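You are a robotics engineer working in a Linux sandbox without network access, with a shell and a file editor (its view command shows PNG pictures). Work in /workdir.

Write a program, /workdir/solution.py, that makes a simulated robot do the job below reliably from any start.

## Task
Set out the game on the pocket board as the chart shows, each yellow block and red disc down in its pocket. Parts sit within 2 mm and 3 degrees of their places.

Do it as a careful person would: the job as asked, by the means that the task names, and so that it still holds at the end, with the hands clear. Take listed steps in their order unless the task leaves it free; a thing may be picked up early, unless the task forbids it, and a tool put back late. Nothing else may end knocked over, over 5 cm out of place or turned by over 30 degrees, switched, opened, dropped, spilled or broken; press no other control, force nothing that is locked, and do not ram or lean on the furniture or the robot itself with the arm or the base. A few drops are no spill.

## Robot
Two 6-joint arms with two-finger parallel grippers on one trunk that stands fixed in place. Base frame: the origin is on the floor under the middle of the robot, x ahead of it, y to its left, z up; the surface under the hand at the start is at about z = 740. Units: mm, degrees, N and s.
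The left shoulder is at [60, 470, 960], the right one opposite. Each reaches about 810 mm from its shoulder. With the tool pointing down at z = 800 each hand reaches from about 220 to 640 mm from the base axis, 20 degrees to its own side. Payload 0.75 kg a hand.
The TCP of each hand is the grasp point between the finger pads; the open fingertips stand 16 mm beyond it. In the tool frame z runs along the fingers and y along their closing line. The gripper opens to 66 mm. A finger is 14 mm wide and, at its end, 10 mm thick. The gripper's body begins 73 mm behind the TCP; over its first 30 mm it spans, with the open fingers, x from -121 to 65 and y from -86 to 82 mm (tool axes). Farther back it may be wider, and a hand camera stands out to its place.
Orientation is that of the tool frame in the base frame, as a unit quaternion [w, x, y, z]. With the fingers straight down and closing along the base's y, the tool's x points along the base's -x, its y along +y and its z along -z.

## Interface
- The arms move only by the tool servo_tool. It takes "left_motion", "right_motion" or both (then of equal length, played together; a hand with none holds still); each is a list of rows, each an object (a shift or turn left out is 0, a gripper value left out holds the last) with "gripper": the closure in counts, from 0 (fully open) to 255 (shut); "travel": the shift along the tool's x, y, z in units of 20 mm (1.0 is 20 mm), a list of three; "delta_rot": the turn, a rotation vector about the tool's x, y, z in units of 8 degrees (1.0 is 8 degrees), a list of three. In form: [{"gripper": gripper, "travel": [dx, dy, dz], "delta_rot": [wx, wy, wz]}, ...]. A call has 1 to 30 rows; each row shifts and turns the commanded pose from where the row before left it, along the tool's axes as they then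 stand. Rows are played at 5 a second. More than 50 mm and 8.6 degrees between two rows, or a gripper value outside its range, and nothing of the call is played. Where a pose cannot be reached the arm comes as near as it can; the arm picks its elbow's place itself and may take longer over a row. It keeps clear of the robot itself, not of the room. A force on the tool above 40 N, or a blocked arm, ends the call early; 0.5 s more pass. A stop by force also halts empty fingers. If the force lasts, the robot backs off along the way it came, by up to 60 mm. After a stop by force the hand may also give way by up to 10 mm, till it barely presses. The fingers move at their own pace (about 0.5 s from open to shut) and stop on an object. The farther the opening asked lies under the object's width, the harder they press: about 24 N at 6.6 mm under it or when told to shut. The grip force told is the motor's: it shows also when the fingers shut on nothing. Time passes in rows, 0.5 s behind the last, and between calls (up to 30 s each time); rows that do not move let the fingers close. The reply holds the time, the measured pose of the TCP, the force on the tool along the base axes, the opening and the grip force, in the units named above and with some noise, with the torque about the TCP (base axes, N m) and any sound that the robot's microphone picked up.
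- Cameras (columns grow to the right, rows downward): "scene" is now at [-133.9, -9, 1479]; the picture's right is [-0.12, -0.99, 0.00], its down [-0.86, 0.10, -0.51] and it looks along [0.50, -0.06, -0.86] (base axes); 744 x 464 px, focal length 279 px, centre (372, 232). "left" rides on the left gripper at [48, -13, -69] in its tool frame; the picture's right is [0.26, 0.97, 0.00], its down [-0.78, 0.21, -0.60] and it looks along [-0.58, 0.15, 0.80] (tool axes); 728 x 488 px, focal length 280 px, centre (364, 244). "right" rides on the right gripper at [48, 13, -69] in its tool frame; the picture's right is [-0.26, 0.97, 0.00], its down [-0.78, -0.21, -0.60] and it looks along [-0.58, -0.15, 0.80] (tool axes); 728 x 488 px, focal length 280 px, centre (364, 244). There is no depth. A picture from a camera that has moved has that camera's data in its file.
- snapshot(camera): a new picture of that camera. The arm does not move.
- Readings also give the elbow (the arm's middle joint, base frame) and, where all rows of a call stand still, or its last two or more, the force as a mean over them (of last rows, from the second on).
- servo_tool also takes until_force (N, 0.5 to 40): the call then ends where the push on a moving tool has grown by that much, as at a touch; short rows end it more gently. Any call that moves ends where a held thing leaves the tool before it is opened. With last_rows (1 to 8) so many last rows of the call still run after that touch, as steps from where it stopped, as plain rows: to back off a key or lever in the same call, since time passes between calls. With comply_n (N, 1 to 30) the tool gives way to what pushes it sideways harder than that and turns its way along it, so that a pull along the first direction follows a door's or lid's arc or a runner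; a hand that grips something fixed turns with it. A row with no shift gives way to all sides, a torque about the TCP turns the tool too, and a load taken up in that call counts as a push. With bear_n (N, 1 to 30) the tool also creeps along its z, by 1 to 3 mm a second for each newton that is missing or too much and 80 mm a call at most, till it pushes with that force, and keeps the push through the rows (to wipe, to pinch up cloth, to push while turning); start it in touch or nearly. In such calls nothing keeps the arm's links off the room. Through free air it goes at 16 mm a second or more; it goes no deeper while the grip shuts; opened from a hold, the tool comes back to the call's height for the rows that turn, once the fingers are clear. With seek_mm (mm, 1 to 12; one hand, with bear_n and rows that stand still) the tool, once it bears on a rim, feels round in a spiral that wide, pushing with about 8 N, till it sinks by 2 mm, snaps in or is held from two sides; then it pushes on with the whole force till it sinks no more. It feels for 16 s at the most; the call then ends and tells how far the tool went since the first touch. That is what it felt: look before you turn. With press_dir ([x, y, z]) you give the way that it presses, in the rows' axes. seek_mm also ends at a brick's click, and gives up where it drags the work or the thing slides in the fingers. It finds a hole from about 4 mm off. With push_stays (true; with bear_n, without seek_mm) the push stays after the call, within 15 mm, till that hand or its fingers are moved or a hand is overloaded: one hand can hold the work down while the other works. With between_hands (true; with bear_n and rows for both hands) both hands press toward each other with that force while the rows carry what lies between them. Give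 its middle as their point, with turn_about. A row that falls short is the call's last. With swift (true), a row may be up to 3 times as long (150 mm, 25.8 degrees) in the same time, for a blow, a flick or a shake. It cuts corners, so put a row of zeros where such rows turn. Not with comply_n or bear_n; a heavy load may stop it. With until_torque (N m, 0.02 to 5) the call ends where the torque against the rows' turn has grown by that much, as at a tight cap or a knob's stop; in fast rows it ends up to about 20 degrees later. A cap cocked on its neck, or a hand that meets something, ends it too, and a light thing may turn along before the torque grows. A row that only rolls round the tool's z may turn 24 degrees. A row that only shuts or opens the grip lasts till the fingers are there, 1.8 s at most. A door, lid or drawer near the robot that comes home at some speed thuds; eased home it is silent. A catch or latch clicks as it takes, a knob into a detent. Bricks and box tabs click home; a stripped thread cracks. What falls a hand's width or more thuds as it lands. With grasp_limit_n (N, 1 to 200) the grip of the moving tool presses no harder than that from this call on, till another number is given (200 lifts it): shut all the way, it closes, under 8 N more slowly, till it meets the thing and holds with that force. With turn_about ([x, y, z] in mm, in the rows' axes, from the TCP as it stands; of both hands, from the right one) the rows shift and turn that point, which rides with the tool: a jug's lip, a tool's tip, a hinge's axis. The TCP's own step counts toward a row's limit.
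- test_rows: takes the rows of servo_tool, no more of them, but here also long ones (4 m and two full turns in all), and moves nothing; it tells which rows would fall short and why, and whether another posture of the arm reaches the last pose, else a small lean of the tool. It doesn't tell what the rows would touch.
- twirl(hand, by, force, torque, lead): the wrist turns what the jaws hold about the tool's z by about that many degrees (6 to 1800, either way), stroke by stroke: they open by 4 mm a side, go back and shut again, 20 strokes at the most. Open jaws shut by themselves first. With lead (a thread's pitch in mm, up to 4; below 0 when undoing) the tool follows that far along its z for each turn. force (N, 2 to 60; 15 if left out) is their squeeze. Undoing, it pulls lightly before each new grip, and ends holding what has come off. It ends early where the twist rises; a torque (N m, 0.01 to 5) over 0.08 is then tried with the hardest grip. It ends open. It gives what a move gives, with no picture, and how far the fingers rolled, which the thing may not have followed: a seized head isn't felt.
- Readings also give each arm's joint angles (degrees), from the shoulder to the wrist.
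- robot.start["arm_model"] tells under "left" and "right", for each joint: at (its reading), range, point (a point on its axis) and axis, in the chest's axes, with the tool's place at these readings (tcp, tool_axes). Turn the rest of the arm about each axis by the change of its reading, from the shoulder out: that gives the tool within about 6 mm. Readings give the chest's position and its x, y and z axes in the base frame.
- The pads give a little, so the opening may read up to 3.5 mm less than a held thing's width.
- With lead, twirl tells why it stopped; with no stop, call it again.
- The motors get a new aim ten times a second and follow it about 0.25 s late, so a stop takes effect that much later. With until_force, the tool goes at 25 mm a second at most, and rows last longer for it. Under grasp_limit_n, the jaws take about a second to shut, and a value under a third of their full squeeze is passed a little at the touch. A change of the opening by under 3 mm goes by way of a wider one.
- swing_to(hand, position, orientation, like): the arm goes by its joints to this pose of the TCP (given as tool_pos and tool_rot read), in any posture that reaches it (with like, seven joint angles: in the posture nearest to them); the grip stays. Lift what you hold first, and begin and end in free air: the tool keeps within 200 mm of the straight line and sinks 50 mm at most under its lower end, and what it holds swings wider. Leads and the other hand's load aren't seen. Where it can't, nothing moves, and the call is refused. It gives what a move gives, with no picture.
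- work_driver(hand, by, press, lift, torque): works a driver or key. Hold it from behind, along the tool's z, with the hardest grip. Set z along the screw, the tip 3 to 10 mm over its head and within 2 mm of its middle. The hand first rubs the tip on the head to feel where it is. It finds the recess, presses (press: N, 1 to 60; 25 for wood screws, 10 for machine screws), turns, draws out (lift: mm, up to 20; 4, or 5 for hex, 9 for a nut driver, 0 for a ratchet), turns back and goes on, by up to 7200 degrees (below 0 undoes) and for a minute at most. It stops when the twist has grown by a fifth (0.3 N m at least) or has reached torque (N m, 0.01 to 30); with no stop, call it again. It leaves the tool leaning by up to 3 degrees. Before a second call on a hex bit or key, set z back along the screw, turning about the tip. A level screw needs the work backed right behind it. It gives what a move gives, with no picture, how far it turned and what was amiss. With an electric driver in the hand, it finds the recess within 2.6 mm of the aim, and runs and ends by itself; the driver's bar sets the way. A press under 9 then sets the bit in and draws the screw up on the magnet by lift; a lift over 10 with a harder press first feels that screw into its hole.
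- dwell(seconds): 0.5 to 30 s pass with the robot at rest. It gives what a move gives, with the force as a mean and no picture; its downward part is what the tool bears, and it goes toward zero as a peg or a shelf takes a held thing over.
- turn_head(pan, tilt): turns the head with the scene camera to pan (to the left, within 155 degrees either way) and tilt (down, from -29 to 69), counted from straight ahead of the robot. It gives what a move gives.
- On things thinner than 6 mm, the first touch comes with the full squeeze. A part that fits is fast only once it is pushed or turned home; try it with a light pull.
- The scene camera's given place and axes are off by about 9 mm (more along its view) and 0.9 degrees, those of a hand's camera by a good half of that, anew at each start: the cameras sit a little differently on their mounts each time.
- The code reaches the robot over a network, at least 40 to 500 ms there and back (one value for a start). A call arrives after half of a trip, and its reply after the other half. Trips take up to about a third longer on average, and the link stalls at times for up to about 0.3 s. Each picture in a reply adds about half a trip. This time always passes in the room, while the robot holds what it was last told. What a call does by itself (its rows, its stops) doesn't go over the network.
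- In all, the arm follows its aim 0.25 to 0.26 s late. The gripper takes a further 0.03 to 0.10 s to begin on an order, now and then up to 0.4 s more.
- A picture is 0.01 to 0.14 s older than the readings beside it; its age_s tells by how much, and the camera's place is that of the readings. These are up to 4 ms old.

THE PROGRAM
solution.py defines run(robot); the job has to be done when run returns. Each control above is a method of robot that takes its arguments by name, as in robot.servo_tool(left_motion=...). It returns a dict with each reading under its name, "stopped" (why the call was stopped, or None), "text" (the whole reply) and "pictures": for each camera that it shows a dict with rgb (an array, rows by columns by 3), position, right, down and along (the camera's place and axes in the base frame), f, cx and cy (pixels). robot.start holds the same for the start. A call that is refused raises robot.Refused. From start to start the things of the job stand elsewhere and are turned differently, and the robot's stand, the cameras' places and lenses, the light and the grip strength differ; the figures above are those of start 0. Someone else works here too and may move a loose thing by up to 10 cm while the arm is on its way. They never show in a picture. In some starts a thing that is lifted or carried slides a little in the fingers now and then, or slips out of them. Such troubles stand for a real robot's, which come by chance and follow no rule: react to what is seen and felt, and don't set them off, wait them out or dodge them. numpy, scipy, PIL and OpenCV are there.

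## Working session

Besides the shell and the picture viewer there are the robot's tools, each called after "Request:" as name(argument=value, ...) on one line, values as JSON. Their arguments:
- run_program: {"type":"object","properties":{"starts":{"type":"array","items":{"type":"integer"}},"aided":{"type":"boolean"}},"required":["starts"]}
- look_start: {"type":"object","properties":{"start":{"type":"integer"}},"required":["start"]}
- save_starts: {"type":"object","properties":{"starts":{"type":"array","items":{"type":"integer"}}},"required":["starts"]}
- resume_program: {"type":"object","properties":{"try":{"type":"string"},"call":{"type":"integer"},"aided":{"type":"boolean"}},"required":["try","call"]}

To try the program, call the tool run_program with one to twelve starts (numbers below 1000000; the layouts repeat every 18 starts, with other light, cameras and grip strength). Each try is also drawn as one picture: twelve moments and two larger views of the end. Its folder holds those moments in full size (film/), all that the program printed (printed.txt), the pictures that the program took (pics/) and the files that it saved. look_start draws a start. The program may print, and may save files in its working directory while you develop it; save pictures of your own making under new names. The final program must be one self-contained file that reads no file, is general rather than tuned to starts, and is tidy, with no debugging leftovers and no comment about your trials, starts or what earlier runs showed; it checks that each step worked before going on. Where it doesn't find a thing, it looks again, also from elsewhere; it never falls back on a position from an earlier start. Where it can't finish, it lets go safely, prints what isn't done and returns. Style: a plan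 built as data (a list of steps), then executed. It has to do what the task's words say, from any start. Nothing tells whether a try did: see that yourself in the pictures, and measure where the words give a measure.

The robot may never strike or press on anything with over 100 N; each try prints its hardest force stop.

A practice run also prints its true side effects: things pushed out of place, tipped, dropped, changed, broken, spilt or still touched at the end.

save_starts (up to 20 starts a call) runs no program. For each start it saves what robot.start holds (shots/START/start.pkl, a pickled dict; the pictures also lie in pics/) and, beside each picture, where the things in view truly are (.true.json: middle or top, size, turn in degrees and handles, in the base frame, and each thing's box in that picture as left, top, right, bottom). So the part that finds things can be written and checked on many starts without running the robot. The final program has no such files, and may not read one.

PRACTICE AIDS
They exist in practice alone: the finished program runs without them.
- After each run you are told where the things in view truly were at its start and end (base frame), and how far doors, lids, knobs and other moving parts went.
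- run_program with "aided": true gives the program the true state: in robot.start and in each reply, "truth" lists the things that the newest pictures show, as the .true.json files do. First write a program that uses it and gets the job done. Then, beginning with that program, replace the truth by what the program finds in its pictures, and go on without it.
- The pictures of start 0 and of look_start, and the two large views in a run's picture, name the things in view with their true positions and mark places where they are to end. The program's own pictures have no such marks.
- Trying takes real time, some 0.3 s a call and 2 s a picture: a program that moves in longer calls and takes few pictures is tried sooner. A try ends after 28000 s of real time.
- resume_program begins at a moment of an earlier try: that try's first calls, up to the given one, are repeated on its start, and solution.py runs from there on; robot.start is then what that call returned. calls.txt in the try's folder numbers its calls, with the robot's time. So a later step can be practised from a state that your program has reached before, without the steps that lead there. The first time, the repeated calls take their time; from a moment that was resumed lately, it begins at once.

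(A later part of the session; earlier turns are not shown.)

```bash
cd /workdir; cat parts/h_*.py; cat dev/devlog.py; cat dev/sm.py
```

```text
# ---------------------------------------------------------------- the steps

HEAD_POSES = [(0, 50), (20, 50), (-20, 50), (0, 38), (0, 62)]
SWEEP_POINTS = [(-130, 200), (170, 200), (0, 0), (170, -200), (-130, -200)]
PLAY_AREA = 410.0
CLOSE_DISTANCES = (175, 205, 240)
RUN_UP = np.radians([1.0, 0, 0, 1.5, 0, 1.5])
INSERTION_TRIES, RIM_TOUCHES = 20, 4
ROUNDS = 40


class Job:
    """The steps that a plan is made of. Each raises Trouble when it has not worked."""

    def __init__(self, robot):
        self.robot, self.table = robot, Table()
        self.hands = [Hand(robot, side) for side in ("left", "right")]
        self.scene_base = np.eye(4)

    def execute(self, plan):
        for action, *arguments in plan:
            action in ("inspect", "sweep", "recover", "park") or note("--", _Robot.calls, action, *[getattr(a, "side", None) or (a.kind.colour + str(a.pose[:2, 3]) if isinstance(a, Piece) else a[:2, 3] if np.ndim(a) == 2 else a) for a in arguments])  # DEV
            getattr(self, action)(*arguments)

    def attempt(self, *planners):
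        """Makes each plan in turn and executes it. Tells whether all went well."""
        try:
            for planner in planners:
                self.execute(planner())
        except (Trouble, self.robot.Refused) as trouble:
            print(f"Looking again: {trouble}.")
            note("TROUBLE", _Robot.calls, trouble)  # DEV
            return False
        return True

    # -------- getting about

    def travel(self, hand, goal):
        """Takes the hand to a pose above the things, the other hand having made way."""
        for other in self.hands:
            if other is not hand:
                self.park(other)
        hand.parked = False
        self.cross(hand, goal)

    def cross(self, hand, goal):
        hand.local = np.eye(4)
        for height in TRAVEL_HEIGHT + np.array([0, 30, 60, 100, 140]):
            stops = [lifted(hand.tool(), height), lifted(goal, height)]
            if self.table.room(hand.tool(hand.line(*stops, 15)), hand.opening, hand.load).min() > 20:
                break
        stops = [stop for stop, end in zip(stops, (hand.tool(), goal)) if stop[2, 3] > end[2, 3] + 5]
        for stop in stops + [goal]:
            hand.move(stop, step=25 if hand.load else 35)

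    def park(self, hand):
        if not hand.parked:
            self.cross(hand, hand.base @ shift(300, 400 * np.sign(hand.chain.shoulder[1]), 1050) @ hand_pose(0, 0))
            hand.parked = True

    def viewpoints(self, hand, point, distances, room):
        poses = np.concatenate([hand.aimed_at(point, distance) for distance in distances])
        return poses[(self.table.room(poses, FULL_OPENING) > room) & (poses[:, 2, 3] > 70)]

    def go_to_see(self, hand, point, distances, views=(), room=20):
        """Takes the hand to where it sees the point aslant, and otherwise than these views. Tells whether it can."""
        poses = self.viewpoints(hand, point, distances, room)
        if len(poses):
            joints, rays = hand.joints(poses), (poses @ hand.mount)[:, :3, 3] - point
            costs = (((np.degrees(np.arccos(unit(rays)[:, 2])) - 35) / 12) ** 2 + norm(rays, axis=1) / 25
                     + np.maximum(20 - hand.chain.margin(joints), 0) / 5 + 0.5 * abs(joints - hand.q)[:, 5]
                     + sum(25 * np.maximum(unit(rays) @ unit(view.eye - point) - 0.68, 0) for view in views))
            hand.set_opening(FULL_OPENING)
            self.travel(hand, poses[costs.argmin()])
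        return len(poses) > 0

    # -------- looking

    def scene_view(self):
        picture = self.robot.snapshot(camera="scene")["pictures"]["scene"]
        keep("view", side="scene", pose=self.scene_base @ camera_pose(picture), f=picture["f"])  # DEV
        return View(picture, self.scene_base @ camera_pose(picture))

    def find_board_and_chart(self):
        for pan, tilt in HEAD_POSES:
            self.robot.turn_head(pan=pan, tilt=tilt)
            self.scene_base = shift(-450, 0, -TABLE_HEIGHT)
            view = self.scene_view()
            score, rough = search_board(view, 340, 30)
            board = fit_board(view, rough, spread((5, 5, 0.01), (0.01, 0.01, 2)), (2, 1.5)).pose
            self.scene_base, view.pose = inv(board) @ self.scene_base, inv(board) @ view.pose
            chart = read_chart(view) if score > 0.6 else None
            note("scene", score, to_six(inv(self.scene_base)) / spread(1, 1), chart and ("".join(k.colour[0] for _, k in sorted(chart[0].items())), to_six(chart[1]) / spread(1, 1)))  # DEV
            if chart:
                self.table.wanted = chart[0]
                self.table.fixtures = [(CHART_SHAPE, chart[1]), (ROBOT_STAND, self.scene_base)]
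                for hand in self.hands:
                    hand.base = self.scene_base
                return
        raise Trouble("the board and the chart were not found")

    def calibrate(self, hand):
        centre = np.array([0, 0, BOARD_TOP])
        if not any(self.go_to_see(hand, centre, [distance], room=39) and hand.sight_board() for distance in (260, 320, 220)):
            raise Trouble(f"the {hand.side} camera does not find the board")
        postures = [hand.q]
        while len(hand.sightings) < 6 and len(postures) < 12:
            self.travel(hand, hand.least_alike(self.viewpoints(hand, centre, [220], room=35), postures))
            postures.append(hand.q)
            hand.sight_board()
        if len(hand.sightings) < 4:
            raise Trouble(f"the {hand.side} camera does not see the board well enough")
        self.table.fixtures[1] = (ROBOT_STAND, hand.base)

    def patches(self, view, explained=()):
        """The patches of colour round the board, other than the chart's marks, that may be pieces."""
        chart, place = self.table.fixtures[0]
        return [Piece(kind, shift(*point[:2]), promise=strength - norm(point) / 2000)
                for kind in KINDS for strength, point in spot_patches(view, kind, explained)
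                if norm(point) < PLAY_AREA
                and not chart.cuts(apply(inv(place), view.eye), apply(inv(place), point[None]), -8)[0]]

    def add_patches(self, patches):
        for patch in patches:
            if not any(piece.kind is patch.kind and piece.gap_to(patch.middle) < 28 for piece in self.table.pieces):
                self.table.pieces.append(patch)

    def survey(self):
        """Looks the table over with the head camera; a piece that no longer shows has to be measured anew."""
        patches = self.patches(self.scene_view())
        self.table.pieces = [piece for piece in self.table.pieces if piece.promise == 1]
        for piece in self.table.pieces:
            piece.known &= any(patch.kind is piece.kind and patch.gap_to(piece.middle) < 28 for patch in patches)
        self.add_patches(patches)
        note("survey", *["%s%s%.2f%s" % (p.kind.colour[0], p.pose[:2, 3].round(), p.promise, "K" * int(p.known)) for p in self.table.pieces if p.promise > 0])  # DEV

    def sweep(self, hand, point):
        """Looks with a hand's camera for pieces that the head camera does not show."""
        if any(self.table.lacking(kind) > 0 for kind in KINDS) and self.go_to_see(hand, np.array([*point, 0]), [280]):
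            self.add_patches(self.patches(hand.look(), self.table.outlines()))

    def measure(self, hand, piece):
        """Measures a piece from two sides, and from more while it is unclear or amiss. Forgets it if it is not there."""
        table, views, fit = self.table, [], None
        while len(views) < (4 if fit else 3) and self.go_to_see(hand, piece.middle, CLOSE_DISTANCES, views):
            views.append(hand.look_near_board(table.outlines()))
            fit = Finder(views, piece.kind, table.outlines(piece)).locate(piece.middle) if len(views) > 1 else None
            if fit:
                piece.pose, piece.promise = fit.pose, 1.0
                if fit.merit > 1.55 and not table.is_astray(piece) and not piece.toppled:
                    break
        piece.known = fit is not None
        if fit:
            table.pieces = [other for other in table.pieces if other is piece or other.kind is not piece.kind
                            or other.gap_to(piece.middle) > (12 if other.promise == 1 else 35)]
        else:
            table.pieces.remove(piece)

    def inspect(self, piece):
        """Measures a piece or patch with the nearer hand, unless enough of its kind are known."""
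        if not piece.known and piece in self.table.pieces and self.table.lacking(piece.kind) > 0:
            self.measure(min(self.hands, key=lambda hand: norm(piece.middle - hand.shoulder)), piece)

    def doubt(self):
        for piece in self.table.pieces:
            piece.known = False

    # -------- handling

    def best_hold(self, hand, piece, place):
        """The tool's pose, the opening on the way down and the piece's width between the pads."""
        tools, costs = self.table.holds_toward(hand, piece, place)
        costs = costs + 0.3 * abs(hand.joints(tools) - hand.q)[..., 5]
        heading, style = np.unravel_index(costs.argmin(), costs.shape)
        if costs[heading, style] == np.inf:
            raise Trouble(f"there is no way to take a {piece.kind.name}")
        note("hold", heading, style, "lean %.0f cost %.1f" % (-np.degrees(np.arcsin(tools[heading, style][2, 0])), costs[heading, style]))  # DEV
        return tools[heading, style], openings_for(piece)[heading], piece.kind.widths[heading]

    def look_before_taking(self, hand, piece):
        """Makes sure that the piece is still there and that no other one has turned up beside it. Gives its pose."""
        table = self.table
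        view = hand.look_near_board(table.outlines())
        pose = Finder([view], piece.kind, table.outlines(piece)).confirm(piece.pose)
        if pose is None:
            raise Trouble(f"a {piece.kind.name} is not where it was")
        for patch in self.patches(view, table.outlines()):
            fit = patch.gap_to(piece.middle) < 100 and Finder([view], patch.kind, table.outlines()).locate(patch.middle)
            if fit:
                table.pieces.append(Piece(patch.kind, fit.pose))
                self.doubt()
                raise Trouble(f"a {patch.kind.name} has turned up in a new place")
        return pose

    def pick(self, hand, piece, place):
        """Takes the piece with a hold that also suits the place it is to go to, and lifts it."""
        grasp, opening, width = self.best_hold(hand, piece, place)
        piece.known = False
        self.table.failures.append(grasp)
        hand.set_opening(opening)
        self.travel(hand, hover_of(grasp))
        pose = self.look_before_taking(hand, piece)
        grasp, piece.pose = shift(*Piece(piece.kind, pose).middle - piece.middle) @ grasp, pose
        hand.move(lifted(grasp, TRAVEL_HEIGHT - 10), step=10)
        hand.reach_down(grasp)
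        hand.set_opening(0)
        note("width", hand.opening)  # DEV
        hand.grip, hand.grip_width = grip_after_closing(piece, hand.tool()), width
        if not hand.holds():
            hand.set_opening(max(opening, hand.opening + 5))
            raise Trouble(f"the fingers did not close well on a {piece.kind.name}")
        self.table.failures.pop()
        hand.load = piece
        hand.move(lifted(hand.tool()), step=10)
        hand.check_load()

    def cost_of_putting(self, hand, places):
        tools = shift(z=3) @ places @ inv(hand.grip)
        return self.table.rate(hand, tools, hand.grip_width + RELEASE_PLAY, hand.load, places[0])

    def carry(self, hand, place):
        """Brings the load over a place, at the best of the headings that are alike there. Gives that pose."""
        places = place @ headings_of(hand.load.kind)
        costs = self.cost_of_putting(hand, places) + 0.3 * abs(hand.joints(places @ inv(hand.grip)) - hand.q)[:, 5]
        if costs.min() == np.inf:
            raise Trouble(f"there is no way to put down a {hand.load.kind.name}")
        note("carry", "cost %.1f margin %.0f" % (costs.min(), hand.margin(places[costs.argmin()] @ inv(hand.grip))))  # DEV
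        self.travel(hand, lifted(places[costs.argmin()] @ inv(hand.grip)))
        hand.check_load()
        return places[costs.argmin()]

    def measure_grip(self, hand):
        """Sees the board and the load in one picture. Tells whether the load was made out."""
        piece = hand.load
        piece.pose = hand.carried()
        view = hand.look_near_board(self.table.outlines())
        fit = Finder([view], piece.kind, self.table.outlines(piece)).held(hand.tool(), hand.grip)
        note("in hand", "%.2f" % fit.coloured, "%.2f %.2f" % (fit.share, fit.match), to_six(inv(hand.carried()) @ fit.pose) / spread(1, 1))  # DEV
        if fit.convincing:
            hand.grip = inv(hand.tool()) @ fit.pose
        return fit.convincing

    def insert(self, hand, place):
        """Lines the load up just over its pocket and lowers it; after a touch on the rim it starts afresh."""
        kind = hand.load.kind
        place = self.carry(hand, place)
        depth, bias, measured, touches = kind.mouth - kind.seat, np.zeros(2), False, 0

        def over(height):
            return shift(*bias, height) @ place @ inv(hand.grip)

        def miss():
            hand.check_load()
            return hand.carried()[:3, 3] - place[:3, 3]

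        for attempt in range(INSERTION_TRIES):
            if attempt:
                hand.move(shift(z=12) @ hand.tool(), step=4, free=False)
                hand.move(hand.tool(hand.joints(over(46)) + RUN_UP), step=10)
                hand.move(over(46), step=3)
            hand.move(over(22), step=8)
            if not measured:
                measured = self.measure_grip(hand)
                if self.cost_of_putting(hand, place[None])[0] == np.inf:
                    raise Trouble(f"a {kind.name} has shifted too far in the fingers")
                if tilt_of(hand.carried()) > np.radians(4) or norm(miss()[:2]) > 4:
                    continue
            hand.move(over(depth + 2.5), step=2.5, free=False)
            off = miss()
            note("gate", attempt, off, hand.force, bias)  # DEV
            if hand.force[2] > 6:
                measured, touches = False, touches + 1
            elif abs(off[:2]).max() > kind.tolerance + 0.05 * attempt:
                bias = np.clip(bias - 0.4 * off[:2], -2, 2)
            else:
                hand.nudge([*-0.6 * off[:2], depth - 3.5 - off[2]])
                note("lower", miss(), hand.force)  # DEV
                for _ in range(2):
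                    if miss()[2] > 1 and hand.force[2] < 5:
                        hand.nudge([0, 0, -2])
                        note("push", miss(), hand.force)  # DEV
                if miss()[2] < depth - 2.4:
                    return self.let_go(hand)
                measured, touches = False, touches + 1
            if touches == RIM_TOUCHES:
                break
        self.table.failures.append(over(0))
        raise Trouble(f"a {kind.name} does not go into its pocket")

    def lower_onto_table(self, hand, place):
        hand.move(shift(z=20) @ place @ inv(hand.grip), step=8)
        hand.move(place @ inv(hand.grip), step=3, free=False)
        for _ in range(3):
            if hand.force[2] < 4 and hand.carried()[2, 3] > place[2, 3] - 2:
                hand.nudge([0, 0, -2])
        note("down", hand.carried()[:3, 3] - place[:3, 3], hand.force)  # DEV
        self.let_go(hand)

    def set_down(self, hand, place):
        self.measure_grip(hand)
        self.lower_onto_table(hand, self.carry(hand, place))

    def set_aside(self, hand):
        self.measure_grip(hand)
        cost, place = self.table.landing(hand, hand.load, hand.grip, hand.opening)
        if place is None:
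            raise Trouble(f"there is no free spot for a {hand.load.kind.name}")
        note("landing", "cost %.1f tilt %.0f" % (cost, np.degrees(tilt_of(place))), place[:3, 3])  # DEV
        self.travel(hand, lifted(place @ inv(hand.grip)))
        self.lower_onto_table(hand, place)

    def let_go(self, hand):
        hand.relax()
        hand.load.pose, hand.load = hand.carried(), None
        hand.set_opening(hand.opening + RELEASE_PLAY)
        hand.move(shift(z=15) @ hand.tool(), step=3, free=False)
        hand.move(lifted(hand.tool()), step=10)

    def check(self, hand, piece):
        """Makes sure that the piece which the hand has just let go lies as it should."""
        self.measure(hand, piece)
        if not piece.known or piece.toppled or self.table.is_astray(piece):
            raise Trouble(f"a {piece.kind.name} does not lie as it should yet")

    def recover(self, hand):
        """Frees the hand after trouble: what it still holds is set down on a clear spot."""
        if hand.parked:
            return
        hand.relax()
        if hand.load and hand.opening < 4:
            self.table.pieces.remove(hand.load)
            hand.load = None
            self.doubt()
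        hand.move(lifted(hand.tool()), step=8, free=False)
        hand.reset_command()
        if hand.load:
            self.set_aside(hand)

    # -------- plans

    def plan_clearing(self):
        return [(action, hand) for action in ("recover", "park") for hand in self.hands]

    def plan_set_up(self):
        steps = [] if self.table.wanted else [("find_board_and_chart",)]
        return steps + [("survey",)] + [("calibrate", hand) for hand in self.hands if len(hand.sightings) < 4]

    def plan_inspection(self):
        """Close looks at the most promising patches, side by side, and then at the others."""
        table = self.table
        patches = sorted((piece for piece in table.pieces if not piece.known), key=lambda piece: -piece.promise)
        likely = [piece for kind in KINDS for piece in [p for p in patches if p.kind is kind][:max(table.lacking(kind), 0)]]
        likely.sort(key=lambda piece: piece.middle[1])
        return [("inspect", piece) for piece in likely + [piece for piece in patches if piece not in likely]]

    def plan_sweep(self):
        return [("sweep", self.hands[point[1] < 0], point) for point in SWEEP_POINTS]


def run(robot):
    """Works in rounds of looking and doing, till a fresh look at every piece leaves nothing to do."""
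    job, all_looked_at = Job(robot), False
    for _ in range(ROUNDS):
        if job.attempt(job.plan_clearing, job.plan_set_up, job.plan_inspection, job.plan_sweep, job.plan_inspection):
            plan = plan_work(job.table, job.hands)
            if not plan and all_looked_at:
                break
            all_looked_at = job.attempt(lambda: plan) and not (plan and job.table.open_cells())
            if all_looked_at:
                job.doubt()
    if not any(job.attempt(job.plan_clearing) for _ in range(3)):
        print("Not done: the hands are not clear.")
    print(job.table.report())

# ---- development only
import pickle as _pickle, traceback as _tb
_LOG = []
MOVES = []
_TXT = open('notes.txt', 'w')
np.set_printoptions(suppress=True, precision=2, linewidth=220)


def note(*a):
    print(*a, file=_TXT, flush=True)


def keep(tag, **kw):
    _LOG.append(dict(tag=tag, call=_Robot.calls, **kw))


class _Robot:
    calls = 0

    def __init__(self, robot):
        self._r = robot
        self.start = robot.start
        self.Refused = robot.Refused
        self.last = robot.start
        self.truth = robot.start.get('truth')
        keep('start', reply={k: v for k, v in robot.start.items() if k != 'pictures'})

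    def __getattr__(self, name):
        def call(**kw):
            r = getattr(self._r, name)(**kw)
            _Robot.calls += 1
            if 'time_s' in r:
                self.last = r
            if r.get('pictures'):
                self.truth = r.get('truth')
            keep(name, kw={k: v for k, v in kw.items() if 'motion' not in k}, reply={k: v for k, v in r.items() if k != 'pictures' and (k != 'truth' or r.get('pictures')) and (k != 'text' or r.get('stopped') or 'sound' in r['text'] or 'hear' in r['text'])})
            if r.get('stopped'):
                note('STOP', _Robot.calls, r['text'][:400].replace(chr(10), ' | '))
            if r.get('pictures') and self.truth and kw.get('camera') == 'scene':
                note('truth', *['%s%s' % (t['name'][:1], (*map(int, t['centre']), int(t['yaw']), t['tilt'])) for t in self.truth if t['name'] in ('thick disc', 'glued block', 'game chart')])
            return r
        return call


_inner = run


def run(robot):
    try:
        _inner(_Robot(robot))
    except Exception:
        note(_tb.format_exc())
        print(_tb.format_exc()[-600:])
    finally:
        _pickle.dump(MOVES, open('moves.pkl', 'wb'))
        _pickle.dump(_LOG, open('log.pkl', 'wb'))
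# compact summary of runs: anomalies only
import sys,re,glob,numpy as np
def nums(s): return [float(x) for x in re.findall(r'-?\d+\.?\d*',s)]
for run in sys.argv[1:]:
  for d in sorted(glob.glob(f'/workdir/runs/{run}*')):
    L=open(d+'/notes.txt').read().split('\n'); step=''; gates=[]; cols=[]; touches=0; out=[]; lows=0; mm=[]; ch=[]
    for l in L:
        w=l.split(' ')[0]
        if w=='--':
            step=l[3:60]
            if 'insert' in l: gates.append(0); lows=0
            if 'set_' in l: out.append(step)
        elif w=='gate': gates[-1]+=1
        elif w=='lower':
            lows+=1; touches+=lows>1
        elif w in('TROUBLE','STOP','aside','landing','Traceback'): out.append(l[:170]+'  @'+step)
        elif w=='locate':
            if 'none' in l:
                if 'pick' not in step: out.append(l+'  @'+step)
            else:
                v=nums(l); cols.append(v[-4]); mm.append(v[-3]+3*v[-2]-2)
                if v[-1]>0 or v[3]>2.5 or mm[-1]<1.2 or 'pick' in step: out.append(l+'  @'+step)
        elif w=='confirm':
            v=nums(l); ch.append(v[2])
            if v[2]<.82: out.append(l+'  @'+step)
        elif w=='in':
            v=nums(l)
            if v[1]+3*v[2]-2<1.35 or max(map(abs,v[3:]))>4: out.append(l+'  @'+step)
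        elif w=='sight':
            v=nums(l)
            if v[0]<.6 or v[2]<300: out.append(l)
        elif w=='scene':
            if nums(l)[0]<.8 or 'yyrrryyry' not in l: out.append(l)
        elif w=='hold':
            if nums(l)[-1]>30: out.append(l+'  @'+step)
        elif w=='reach':
            v=nums(l)
            if v[-1]>6: out.append(l+'  @'+step)
    print('==',d.split('/')[-1],'gates',gates,'touches',touches,'merit min %.2f'%min(mm+[9]),"confirm min %.2f col min %.2f"%(min(ch+[9]),min(cols+[9])))
    for o in out: print('  ',o)
```

Request:
run_program(starts=[125,126,137,138,139,140])

```text
start 125: the program ran to its end; ended at 1149 s after 442 calls; force stops 0; side effects: none; picture: runs/025_start125/film.png
truly, at the start (base frame, mm): glued block middle [632.0, -229.0, 759.0], turned -14.0 degrees; thick disc middle [516.0, -222.0, 746.0], turned -146.0 degrees; glued block middle [406.0, -210.0, 759.0], turned -165.0 degrees; glued block middle [452.0, 92.0, 759.0], turned -135.0 degrees; thick disc middle [276.0, -211.0, 746.0], turned -171.0 degrees; thick disc middle [332.0, 127.0, 746.0], turned 102.0 degrees; thick disc middle [360.0, 225.0, 746.0], turned -177.0 degrees; glued block middle [545.0, 120.0, 759.0], turned 67.0 degrees; glued block middle [484.0, 255.0, 759.0], turned -171.0 degrees; yellow plug middle [431.0, 385.0, 746.0], turned -90.0 degrees; yellow lead middle [321.0, 415.0, 743.0]
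truly, at the end (base frame, mm): glued block middle [439.0, -111.0, 763.0], turned 0.0 degrees; thick disc middle [439.0, -50.0, 755.0], turned -131.0 degrees; glued block middle [315.0, -112.0, 763.0], turned 180.0 degrees; glued block middle [377.0, 12.0, 763.0], turned -180.0 degrees; thick disc middle [377.0, -112.0, 755.0], turned -171.0 degrees; thick disc middle [315.0, 12.0, 755.0], turned 86.0 degrees; thick disc middle [377.0, -50.0, 755.0], turned 168.0 degrees; glued block middle [439.0, 12.0, 763.0], turned 0.0 degrees; glued block middle [315.0, -50.0, 763.0], turned 90.0 degrees; yellow lead middle [321.0, 415.0, 743.0]; yellow plug middle [431.0, 385.0, 746.0], turned -90.0 degrees; yellow plug middle [431.0, 445.0, 746.0], turned -90.0 degrees
The game is set out.

start 126: the program ran to its end; ended at 1213 s after 461 calls; force stops 0; side effects: none; picture: runs/025_start126/film.png
truly, at the start (base frame, mm): glued block middle [458.0, -331.0, 759.0], turned -166.0 degrees; thick disc middle [388.0, -244.0, 746.0], turned 50.0 degrees; glued block middle [381.0, 162.0, 759.0], turned 64.0 degrees; glued block middle [487.0, -113.0, 759.0], turned 36.0 degrees; thick disc middle [230.0, -310.0, 746.0], turned 17.0 degrees; thick disc middle [477.0, 95.0, 746.0], turned -68.0 degrees; thick disc middle [301.0, 117.0, 746.0], turned 173.0 degrees; glued block middle [309.0, -227.0, 759.0], turned 87.0 degrees; glued block middle [396.0, 43.0, 759.0], turned -17.0 degrees; yellow plug middle [381.0, 335.0, 746.0], turned -90.0 degrees; game chart middle [646.0, -114.0, 786.0], turned -88.0 degrees; yellow lead middle [271.0, 365.0, 743.0]; yellow plug middle [381.0, 395.0, 746.0], turned -90.0 degrees
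truly, at the end (base frame, mm): glued block middle [389.0, -162.0, 763.0], turned 180.0 degrees; thick disc middle [388.0, -100.0, 755.0], turned 65.0 degrees; glued block middle [327.0, -38.0, 763.0], turned 0.0 degrees; glued block middle [266.0, -99.0, 763.0], turned -180.0 degrees; thick disc middle [326.0, -162.0, 755.0], turned 33.0 degrees; thick disc middle [327.0, -101.0, 755.0], turned -84.0 degrees; thick disc middle [265.0, -37.0, 755.0], turned 174.0 degrees; glued block middle [265.0, -162.0, 763.0], turned 180.0 degrees; glued block middle [389.0, -37.0, 763.0], turned -90.0 degrees; yellow lead middle [271.0, 365.0, 743.0]; yellow plug middle [381.0, 395.0, 746.0], turned -90.0 degrees; yellow plug middle [381.0, 335.0, 746.0], turned -90.0 degrees
Looking again: a yellow block has turned up in a new place.
The game is set out.

start 137: the program ran to its end; ended at 1093 s after 437 calls; force stops 0; side effects: none; picture: runs/025_start137/film.png
truly, at the start (base frame, mm): glued block middle [298.0, -256.0, 759.0], turned -84.0 degrees; thick disc middle [437.0, -276.0, 746.0], turned -30.0 degrees; glued block middle [594.0, -169.0, 759.0], turned -34.0 degrees; glued block middle [583.0, -93.0, 759.0], turned -102.0 degrees; thick disc middle [652.0, -255.0, 746.0], turned -74.0 degrees; thick disc middle [524.0, 169.0, 746.0], turned -143.0 degrees; thick disc middle [483.0, 50.0, 746.0], turned -41.0 degrees; glued block middle [575.0, 73.0, 759.0], turned 171.0 degrees; glued block middle [328.0, 152.0, 759.0], turned -116.0 degrees; yellow lead middle [371.0, 366.0, 743.0]; yellow plug middle [481.0, 335.0, 746.0], turned -90.0 degrees; yellow plug middle [481.0, 395.0, 746.0], turned -90.0 degrees
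truly, at the end (base frame, mm): glued block middle [365.0, -162.0, 763.0], turned -90.0 degrees; thick disc middle [427.0, -161.0, 755.0], turned -15.0 degrees; glued block middle [489.0, -162.0, 763.0], turned 0.0 degrees; glued block middle [489.0, -38.0, 763.0], turned -90.0 degrees; thick disc middle [488.0, -100.0, 755.0], turned -64.0 degrees; thick disc middle [365.0, -38.0, 755.0], turned -176.0 degrees; thick disc middle [427.0, -100.0, 755.0], turned 34.0 degrees; glued block middle [365.0, -100.0, 763.0], turned 90.0 degrees; glued block middle [427.0, -38.0, 763.0], turned -180.0 degrees; yellow lead middle [371.0, 366.0, 743.0]; yellow plug middle [481.0, 395.0, 746.0], turned -90.0 degrees; yellow plug middle [481.0, 335.0, 746.0], turned -90.0 degrees
The game is set out.

start 138: the program ran to its end; ended at 1243 s after 511 calls; force stops 0; side effects: none; picture: runs/025_start138/film.png
truly, at the start (base frame, mm): glued block middle [500.0, -274.0, 759.0], turned -18.0 degrees; thick disc middle [515.0, -207.0, 746.0], turned -70.0 degrees; glued block middle [586.0, -250.0, 759.0], turned -64.0 degrees; glued block middle [525.0, 226.0, 759.0], turned -9.0 degrees; thick disc middle [425.0, -231.0, 746.0], turned -9.0 degrees; thick disc middle [499.0, 87.0, 746.0], turned 29.0 degrees; thick disc middle [398.0, 212.0, 746.0], turned 12.0 degrees; glued block middle [323.0, 113.0, 759.0], turned -91.0 degrees; glued block middle [395.0, 101.0, 759.0], turned 130.0 degrees; yellow lead middle [371.0, 416.0, 743.0]; yellow plug middle [481.0, 385.0, 746.0], turned -90.0 degrees; yellow plug middle [481.0, 445.0, 746.0], turned -90.0 degrees
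truly, at the end (base frame, mm): glued block middle [365.0, -112.0, 763.0], turned 0.0 degrees; thick disc middle [489.0, -50.0, 755.0], turned -55.0 degrees; glued block middle [489.0, -112.0, 763.0], turned 0.0 degrees; glued block middle [489.0, 12.0, 763.0], turned -90.0 degrees; thick disc middle [427.0, -112.0, 755.0], turned 6.0 degrees; thick disc middle [428.0, -50.0, 755.0], turned 59.0 degrees; thick disc middle [365.0, 12.0, 755.0], turned -3.0 degrees; glued block middle [366.0, -50.0, 763.0], turned -180.0 degrees; glued block middle [428.0, 12.0, 763.0], turned 0.0 degrees; yellow lead middle [371.0, 416.0, 743.0]; yellow plug middle [481.0, 385.0, 746.0], turned -90.0 degrees; yellow plug middle [481.0, 445.0, 746.0], turned -90.0 degrees
Looking again: the left arm was stopped: stopped in row 8 (left hand): the held thing left the tool; the commanded pose is now the measured one.
The game is set out.

start 139: the program ran to its end; ended at 1623 s after 671 calls; force stops 0; side effects: none; picture: runs/025_start139/film.png
truly, at the start (base frame, mm): glued block middle [612.0, 129.0, 759.0], turned -76.0 degrees; thick disc middle [618.0, -191.0, 746.0], turned 7.0 degrees; glued block middle [369.0, -239.0, 759.0], turned -165.0 degrees; glued block middle [427.0, -172.0, 759.0], turned 151.0 degrees; thick disc middle [354.0, -166.0, 746.0], turned -123.0 degrees; thick disc middle [590.0, -15.0, 746.0], turned -168.0 degrees; thick disc middle [440.0, 194.0, 746.0], turned 76.0 degrees; glued block middle [491.0, -147.0, 759.0], turned 172.0 degrees; glued block middle [536.0, 256.0, 759.0], turned -13.0 degrees; yellow lead middle [371.0, 466.0, 743.0]; yellow plug middle [481.0, 435.0, 746.0], turned -90.0 degrees
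truly, at the end (base frame, mm): glued block middle [488.0, 62.0, 763.0], turned -90.0 degrees; thick disc middle [488.0, 0.0, 755.0], turned 67.0 degrees; glued block middle [364.0, -62.0, 763.0], turned -90.0 degrees; glued block middle [364.0, 0.0, 763.0], turned 0.0 degrees; thick disc middle [428.0, -61.0, 755.0], turned -168.0 degrees; thick disc middle [427.0, 0.0, 755.0], turned -114.0 degrees; thick disc middle [365.0, 62.0, 755.0], turned 61.0 degrees; glued block middle [488.0, -62.0, 763.0], turned -180.0 degrees; glued block middle [426.0, 63.0, 763.0], turned 0.0 degrees; yellow lead middle [371.0, 466.0, 743.0]; yellow plug middle [481.0, 435.0, 746.0], turned -90.0 degrees; yellow plug middle [481.0, 495.0, 746.0], turned -90.0 degrees
Looking again: the right arm was stopped: stopped in row 7 (right hand): the held thing left the tool; the commanded pose is now the measured one.
Looking again: a yellow block does not go into its pocket.
Looking again: a yellow block has turned up in a new place.
The game is set out.

start 140: the program ran to its end; ended at 1077 s after 418 calls; force stops 0; side effects: none; picture: runs/025_start140/film.png
truly, at the start (base frame, mm): glued block middle [591.0, -143.0, 759.0], turned -85.0 degrees; thick disc middle [499.0, -332.0, 746.0], turned 154.0 degrees; glued block middle [416.0, -404.0, 759.0], turned -113.0 degrees; glued block middle [598.0, -321.0, 759.0], turned -161.0 degrees; thick disc middle [346.0, -311.0, 746.0], turned -115.0 degrees; thick disc middle [357.0, 6.0, 746.0], turned 3.0 degrees; thick disc middle [568.0, 2.0, 746.0], turned 3.0 degrees; glued block middle [502.0, 26.0, 759.0], turned -10.0 degrees; glued block middle [316.0, 117.0, 759.0], turned 22.0 degrees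; yellow plug middle [481.0, 285.0, 746.0], turned -90.0 degrees; yellow lead middle [371.0, 315.0, 743.0]; yellow plug middle [481.0, 345.0, 746.0], turned -90.0 degrees
truly, at the end (base frame, mm): glued block middle [489.0, -88.0, 763.0], turned 0.0 degrees; thick disc middle [488.0, -150.0, 755.0], turned 169.0 degrees; glued block middle [365.0, -212.0, 763.0], turned -90.0 degrees; glued block middle [489.0, -212.0, 763.0], turned 180.0 degrees; thick disc middle [427.0, -213.0, 755.0], turned -115.0 degrees; thick disc middle [426.0, -150.0, 755.0], turned 18.0 degrees; thick disc middle [365.0, -88.0, 755.0], turned -26.0 degrees; glued block middle [426.0, -88.0, 763.0], turned 0.0 degrees; glued block middle [364.0, -150.0, 763.0], turned 0.0 degrees; yellow lead middle [371.0, 315.0, 743.0]; yellow plug middle [481.0, 345.0, 746.0], turned -90.0 degrees; yellow plug middle [481.0, 285.0, 746.0], turned -90.0 degrees
The game is set out.
```

```bash
cd /workdir/dev; OMP_NUM_THREADS=1 python3 sm.py 025
```

```text
== 025_start125 gates [1, 2, 6, 2, 2, 4, 2, 1, 4] touches 2 merit min 1.60 confirm min 0.97 col min 0.85
== 025_start126 gates [1, 1, 2, 1, 3, 1, 1, 3, 1] touches 1 merit min 1.58 confirm min 0.95 col min 0.75
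   locate yellow [ -13.01 -220.76   -3.32] tilt 90.0 yaw 177.3 n 1 col 0.99 share 1.00 match 1.00 handicap 0.10  @113 pick right red[ -96.28 -210.07] [  0. -62.]
   TROUBLE 117 a yellow block has turned up in a new place  @113 pick right red[ -96.28 -210.07] [  0. -62.]
   locate yellow [ -17.77 -127.21   19.  ] none  @122 survey
   locate yellow [ -17.77 -127.21   19.  ] none  @122 survey
== 025_start137 gates [1, 1, 1, 5, 3, 2, 7, 1, 1] touches 2 merit min 1.58 confirm min 0.91 col min 0.69
   in hand 0.68 0.86 0.99 [-3.06 -0.35 -4.2   0.06  3.52  0.07]  @369 insert left [-62.   0.]
   locate red [ 0.13 -0.17  9.35] tilt 1.1 yaw -0.0 n 2 col 0.88 share 0.93 match 0.95 handicap 0.08  @394 survey
== 025_start138 gates [5, 4, 2, 0, 5, 7, 4, 3, 2] touches 1 merit min 1.56 confirm min 0.97 col min 0.82
   STOP 209 time_s: 512.1 | left_tool_pos: [362.5, 6.8, 788.7] | left_tool_rot: [0.024, 0.958, 0.28, -0.059] | left_force: [-1.2, 0.7, 0.1] | left_ft_torque: [-0.04, -0.03,   @207 insert left [-62.  62.]
   TROUBLE 209 the left arm was stopped: stopped in row 8 (left hand): the held thing left the tool; the commanded pose is now the measured one  @207 insert left [-62.  62.]
== 025_start139 gates [3, 1, 2, 2, 4, 1, 4, 5, 2, 1, 1, 2] touches 5 merit min 1.17 confirm min 0.96 col min 0.18
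   STOP 114 time_s: 329.4 | left_tool_pos: [305.7, 403.7, 1059.9] | left_tool_rot: [0.021, -0.015, 1.0, 0.01] | left_force: [-0.4, -0.4, 0.1] | left_ft_torque: [0.0, -0.01,   @97 insert right [62.  0.]
   TROUBLE 114 the right arm was stopped: stopped in row 7 (right hand): the held thing left the tool; the commanded pose is now the measured one  @97 insert right [62.  0.]
   locate red [ 12.19 -56.42  12.81] tilt 1.9 yaw -0.1 n 2 col 0.95 share 0.91 match 0.99 handicap 0.08  @118 survey
   locate red [ 13.2  193.63  -0.53] tilt 2.1 yaw 0.0 n 2 col 0.95 share 0.87 match 0.99 handicap 0.08  @118 survey
   in hand 0.74 0.90 0.99 [ 1.29 -0.09 -4.58 -0.14 -3.02  0.12]  @326 insert right [-62. -62.]
   in hand 0.84 0.72 0.98 [ -0.06  -5.22  -7.29 -11.65  -0.32   0.06]  @368 insert right [-62.   0.]
   TROUBLE 404 a yellow block does not go into its pocket  @368 insert right [-62.   0.]
   in hand 0.82 0.94 0.99 [ 0.06  3.83 -0.56  7.82 -0.08 -0.08]  @368 insert right [-62.   0.]
   landing cost 0.0 tilt 1 [  50.32 -224.83    0.4 ]  @368 insert right [-62.   0.]
   locate yellow [-67.99 -87.48  -2.54] tilt 104.0 yaw -100.6 n 1 col 0.40 share 0.53 match 0.88 handicap 0.18  @423 pick right red[ -72.81 -165.38] [  0. -62.]
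   TROUBLE 426 a yellow block has turned up in a new place  @423 pick right red[ -72.81 -165.38] [  0. -62.]
   locate yellow [-62.16 -84.65   2.25] tilt 86.6 yaw 0.1 n 2 col 0.22 share 0.77 match 0.99 handicap 0.18  @430 survey
   locate yellow [-62.24 -84.66   2.12] tilt 86.7 yaw -0.3 n 3 col 0.20 share 0.76 match 0.98 handicap 0.18  @430 survey
   locate yellow [-62.24 -84.7    1.85] tilt 86.6 yaw -0.3 n 4 col 0.18 share 0.72 match 0.98 handicap 0.18  @430 survey
   aside yellow [-62.24 -84.7   21.05] [np.float64(60.03985490554809), np.float64(17.11480207747877)]  @430 survey
   490 set_aside right
   landing cost 7.7 tilt 10 [ -25.25 -221.78    2.86]  @490 set_aside right
== 025_start140 gates [1, 2, 1, 1, 3, 2, 3, 3, 1] touches 0 merit min 1.34 confirm min 0.92 col min 0.53
   locate red [60.76  0.12  8.28] tilt 1.6 yaw -0.1 n 2 col 0.92 share 0.88 match 0.97 handicap 0.08  @369 survey
```

View /workdir/runs/025_start139/film.png

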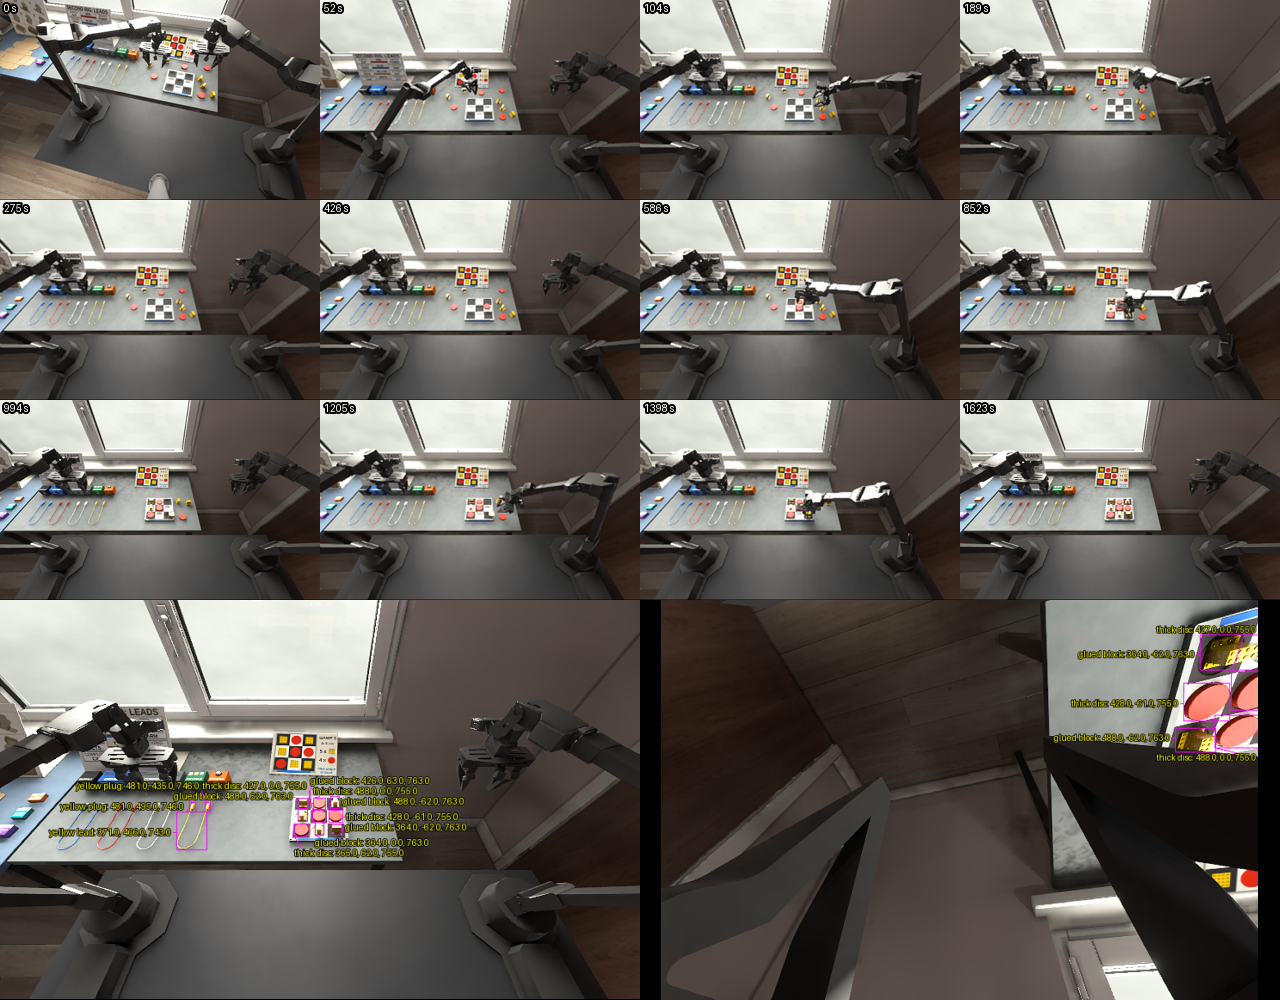

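```bash
cd /workdir/runs; sed -n 1,75p 025_start126/notes.txt | cut -c1-230; cat /workdir/dev/z1.py
```

```text
-- 8 find_board_and_chart
scene 0.90804243 [ 336.2  -101.33  740.      0.      0.      0.26] ('yyrrryyry', array([309.84,  25.49,   0.  ,   0.  ,   0.  ,   2.36]))
-- 10 survey
survey r[-24. 213.]0.17 r[ -84. -210.]0.15 r[147. 192.]0.13 r[  66. -144.]0.17 y[ 45. 252.]0.14 y[ -15. -120.]0.19 y[ 57. 138.]0.17 y[147.  -9.]0.17 y[ 117. -219.]0.07
-- 11 calibrate left
sight left 0.75 469 469 [-17.55   6.46  -9.69  -1.6    3.95   5.17]
sight left 0.84 531 531 [-0.7  -2.55  5.86 -0.51  0.09 -0.06]
sight left 0.93 535 534 [ 0.28  1.32  0.15  0.04 -0.05 -0.05]
sight left 0.93 490 490 [-1.35 -0.02  0.11  0.34 -0.29  0.12]
sight left 0.92 486 486 [-0.04 -0.2  -0.05  0.02 -0.04 -0.02]
sight left 0.94 446 446 [-0.11  0.19  0.01 -0.07 -0.21 -0.01]
-- 29 calibrate right
sight right 0.82 479 479 [-10.32  13.21  -7.74   1.96   0.22  -1.16]
sight right 0.91 528 528 [-11.2   -3.49   4.43   0.66   0.68  -0.06]
sight right 0.89 517 515 [ 1.84 -2.62 -2.31 -0.64  0.18  0.2 ]
sight right 0.87 540 540 [ 0.29 -0.24  0.14 -0.13 -0.16 -0.15]
sight right 0.91 516 516 [-0.15 -0.18  0.12 -0.18 -0.22 -0.1 ]
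sight right 0.93 455 455 [-0.24  0.36  0.32  0.08 -0.09 -0.07]
board 0 0 [0. 0. 0. 0. 0. 0.]
board 244 244 [ 0.45 -0.48 -0.66 -0.05 -0.02  0.02]
locate yellow [ 131.61 -231.14   -0.03] tilt 0.5 yaw 14.4 n 2 col 0.97 share 0.86 match 0.99 handicap 0.00
board 0 0 [0. 0. 0. 0. 0. 0.]
board 580 580 [ 0.12 -0.51 -0.42 -0.07 -0.01 -0.  ]
locate red [ -96.28 -210.11    0.25] tilt 0.3 yaw 0.0 n 2 col 0.91 share 0.81 match 0.95 handicap 0.00
board 349 344 [ 0.27 -0.15 -0.06 -0.05 -0.03 -0.07]
board 237 237 [ 0.43 -0.42 -0.08 -0.05  0.08  0.08]
locate red [  60.94 -143.82   -0.04] tilt 0.9 yaw 0.0 n 2 col 0.92 share 0.87 match 0.96 handicap 0.00
board 486 486 [-0.22 -0.22 -0.16 -0.1  -0.02  0.01]
board 214 214 [-0.17 -0.12 -0.11  0.03  0.03 -0.03]
locate yellow [ -17.77 -127.21   -0.2 ] tilt 0.2 yaw 87.1 n 2 col 0.92 share 0.83 match 0.98 handicap 0.00
board 495 495 [ 0.44  0.13 -0.11  0.03  0.02  0.05]
board 107 107 [ 0.53  0.05  0.71 -0.05 -0.04  0.01]
locate yellow [159.59 -13.26  -0.64] tilt 0.8 yaw 36.0 n 2 col 0.94 share 0.89 match 0.99 handicap 0.00
board 200 200 [ 0.18  0.58 -0.42  0.03  0.09  0.07]
board 493 493 [0.11 0.58 0.08 0.01 0.04 0.01]
locate yellow [ 69.08 142.03   0.14] tilt 0.3 yaw 163.4 n 2 col 0.82 share 0.92 match 0.99 handicap 0.00
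board 155 155 [ 0.67  0.48 -0.57 -0.01  0.09 -0.01]
board 0 0 [0. 0. 0. 0. 0. 0.]
locate red [149.53 194.92   0.54] tilt 1.2 yaw -0.0 n 2 col 0.94 share 0.82 match 0.98 handicap 0.00
board 21 21 [ 0.06  0.27 -0.14 -0.01  0.01 -0.03]
board 0 0 [0. 0. 0. 0. 0. 0.]
locate red [-25.85 217.19   0.26] tilt 1.4 yaw -0.0 n 2 col 0.93 share 0.85 match 0.98 handicap 0.00
board 0 0 [0. 0. 0. 0. 0. 0.]
board 0 0 [0. 0. 0. 0. 0. 0.]
locate yellow [ 53.89 262.78  -0.36] tilt 0.4 yaw 63.4 n 2 col 0.85 share 0.70 match 0.98 handicap 0.00
next red [  60.88 -143.75] (1, 0) 0.0 [('right', array([62.,  0.]))]
next red [ -96.28 -210.07] (0, -1) 1.3 [('right', array([  0., -62.]))]
next red [149.53 195.05] (0, 0) 2.0 [('left', array([0., 0.]))]
next red [-25.89 217.04] (-1, 1) 0.0 [('left', array([-62.,  62.]))]
next yellow [ 131.62 -231.29] (1, -1) 0.0 [('right', array([ 62., -62.]))]
next yellow [ 69.02 141.96] (1, 1) 1.3 [('left', array([62., 62.]))]
next yellow [ 53.79 262.85] (0, 1) 0.2 [('left', array([ 0., 62.]))]
next yellow [ -17.75 -127.13] (-1, -1) 0.0 [('right', array([-62., -62.]))]
next yellow [159.6  -12.98] (-1, 0) 0.0 [('right', array([-62.,   0.]))]
-- 88 pick right red[  60.88 -143.75] [62.  0.]
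hold 4 3 lean 10 cost 0.4
board 174 174 [ 0.5  -0.16  0.02 -0.09 -0.07 -0.03]
confirm 289 0.93 0.95 [-0.09  0.08 -0.17 -0.02 -0.    0.  ]
locate red [  57. -105.    6.] none
reach 34 [0.2 1.8 1.9] [0.9 1.5 1.8]
reach 16 [-0.74  1.43  2.45] [0.6 0.6 1.1]
reach 0.5 [-1.08  0.    1.77] [-3.1 -1.7  0.7]
reach [-0.79 -0.    0.63] [-1.9 -1.9  1. ]
width 48.1
-- 99 insert right [62.  0.]
carry cost 0.0 margin 32
board 197 197 [ 0.03  0.37  0.23 -0.07 -0.19 -0.1 ]
in hand 0.90 0.88 0.98 [ 0.28  0.6  -0.54 -0.22  0.92 -0.09]
gate 0 [ 1.1  -0.01  6.74] [1.  0.3 1.1] [0. 0.]
lower [ 0.29 -0.21  0.48] [-0.4  0.2  1.6]
-- 108 check right red[61.51 -0.34]
board 314 314 [ 0.15  0.2   0.27 -0.01 -0.11 -0.14]
board 261 261 [ 0.01  0.12 -0.49  0.14 -0.21  0.06]
locate red [61.49 -0.32  7.83] tilt 0.4 yaw -0.0 n 2 col 0.86 share 0.97 match 0.92 handicap 0.00
-- 113 pick right red[ -96.28 -210.07] [  0. -62.]
from lib import *
import lib,sys
run=sys.argv[1]; calls=list(map(int,sys.argv[2:]))
V=load(run)
ims=[]
for e in V:
    if e['call'] in calls:
        v=view_of(e); ims+= [draw(v)]
        if len(calls)<=2: ims+=[np.clip(np.stack([v.purity('red'),v.purity('yellow'),0*v.grey],-1)*800,0,255).astype('u1')]
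sheet(ims,2)
```

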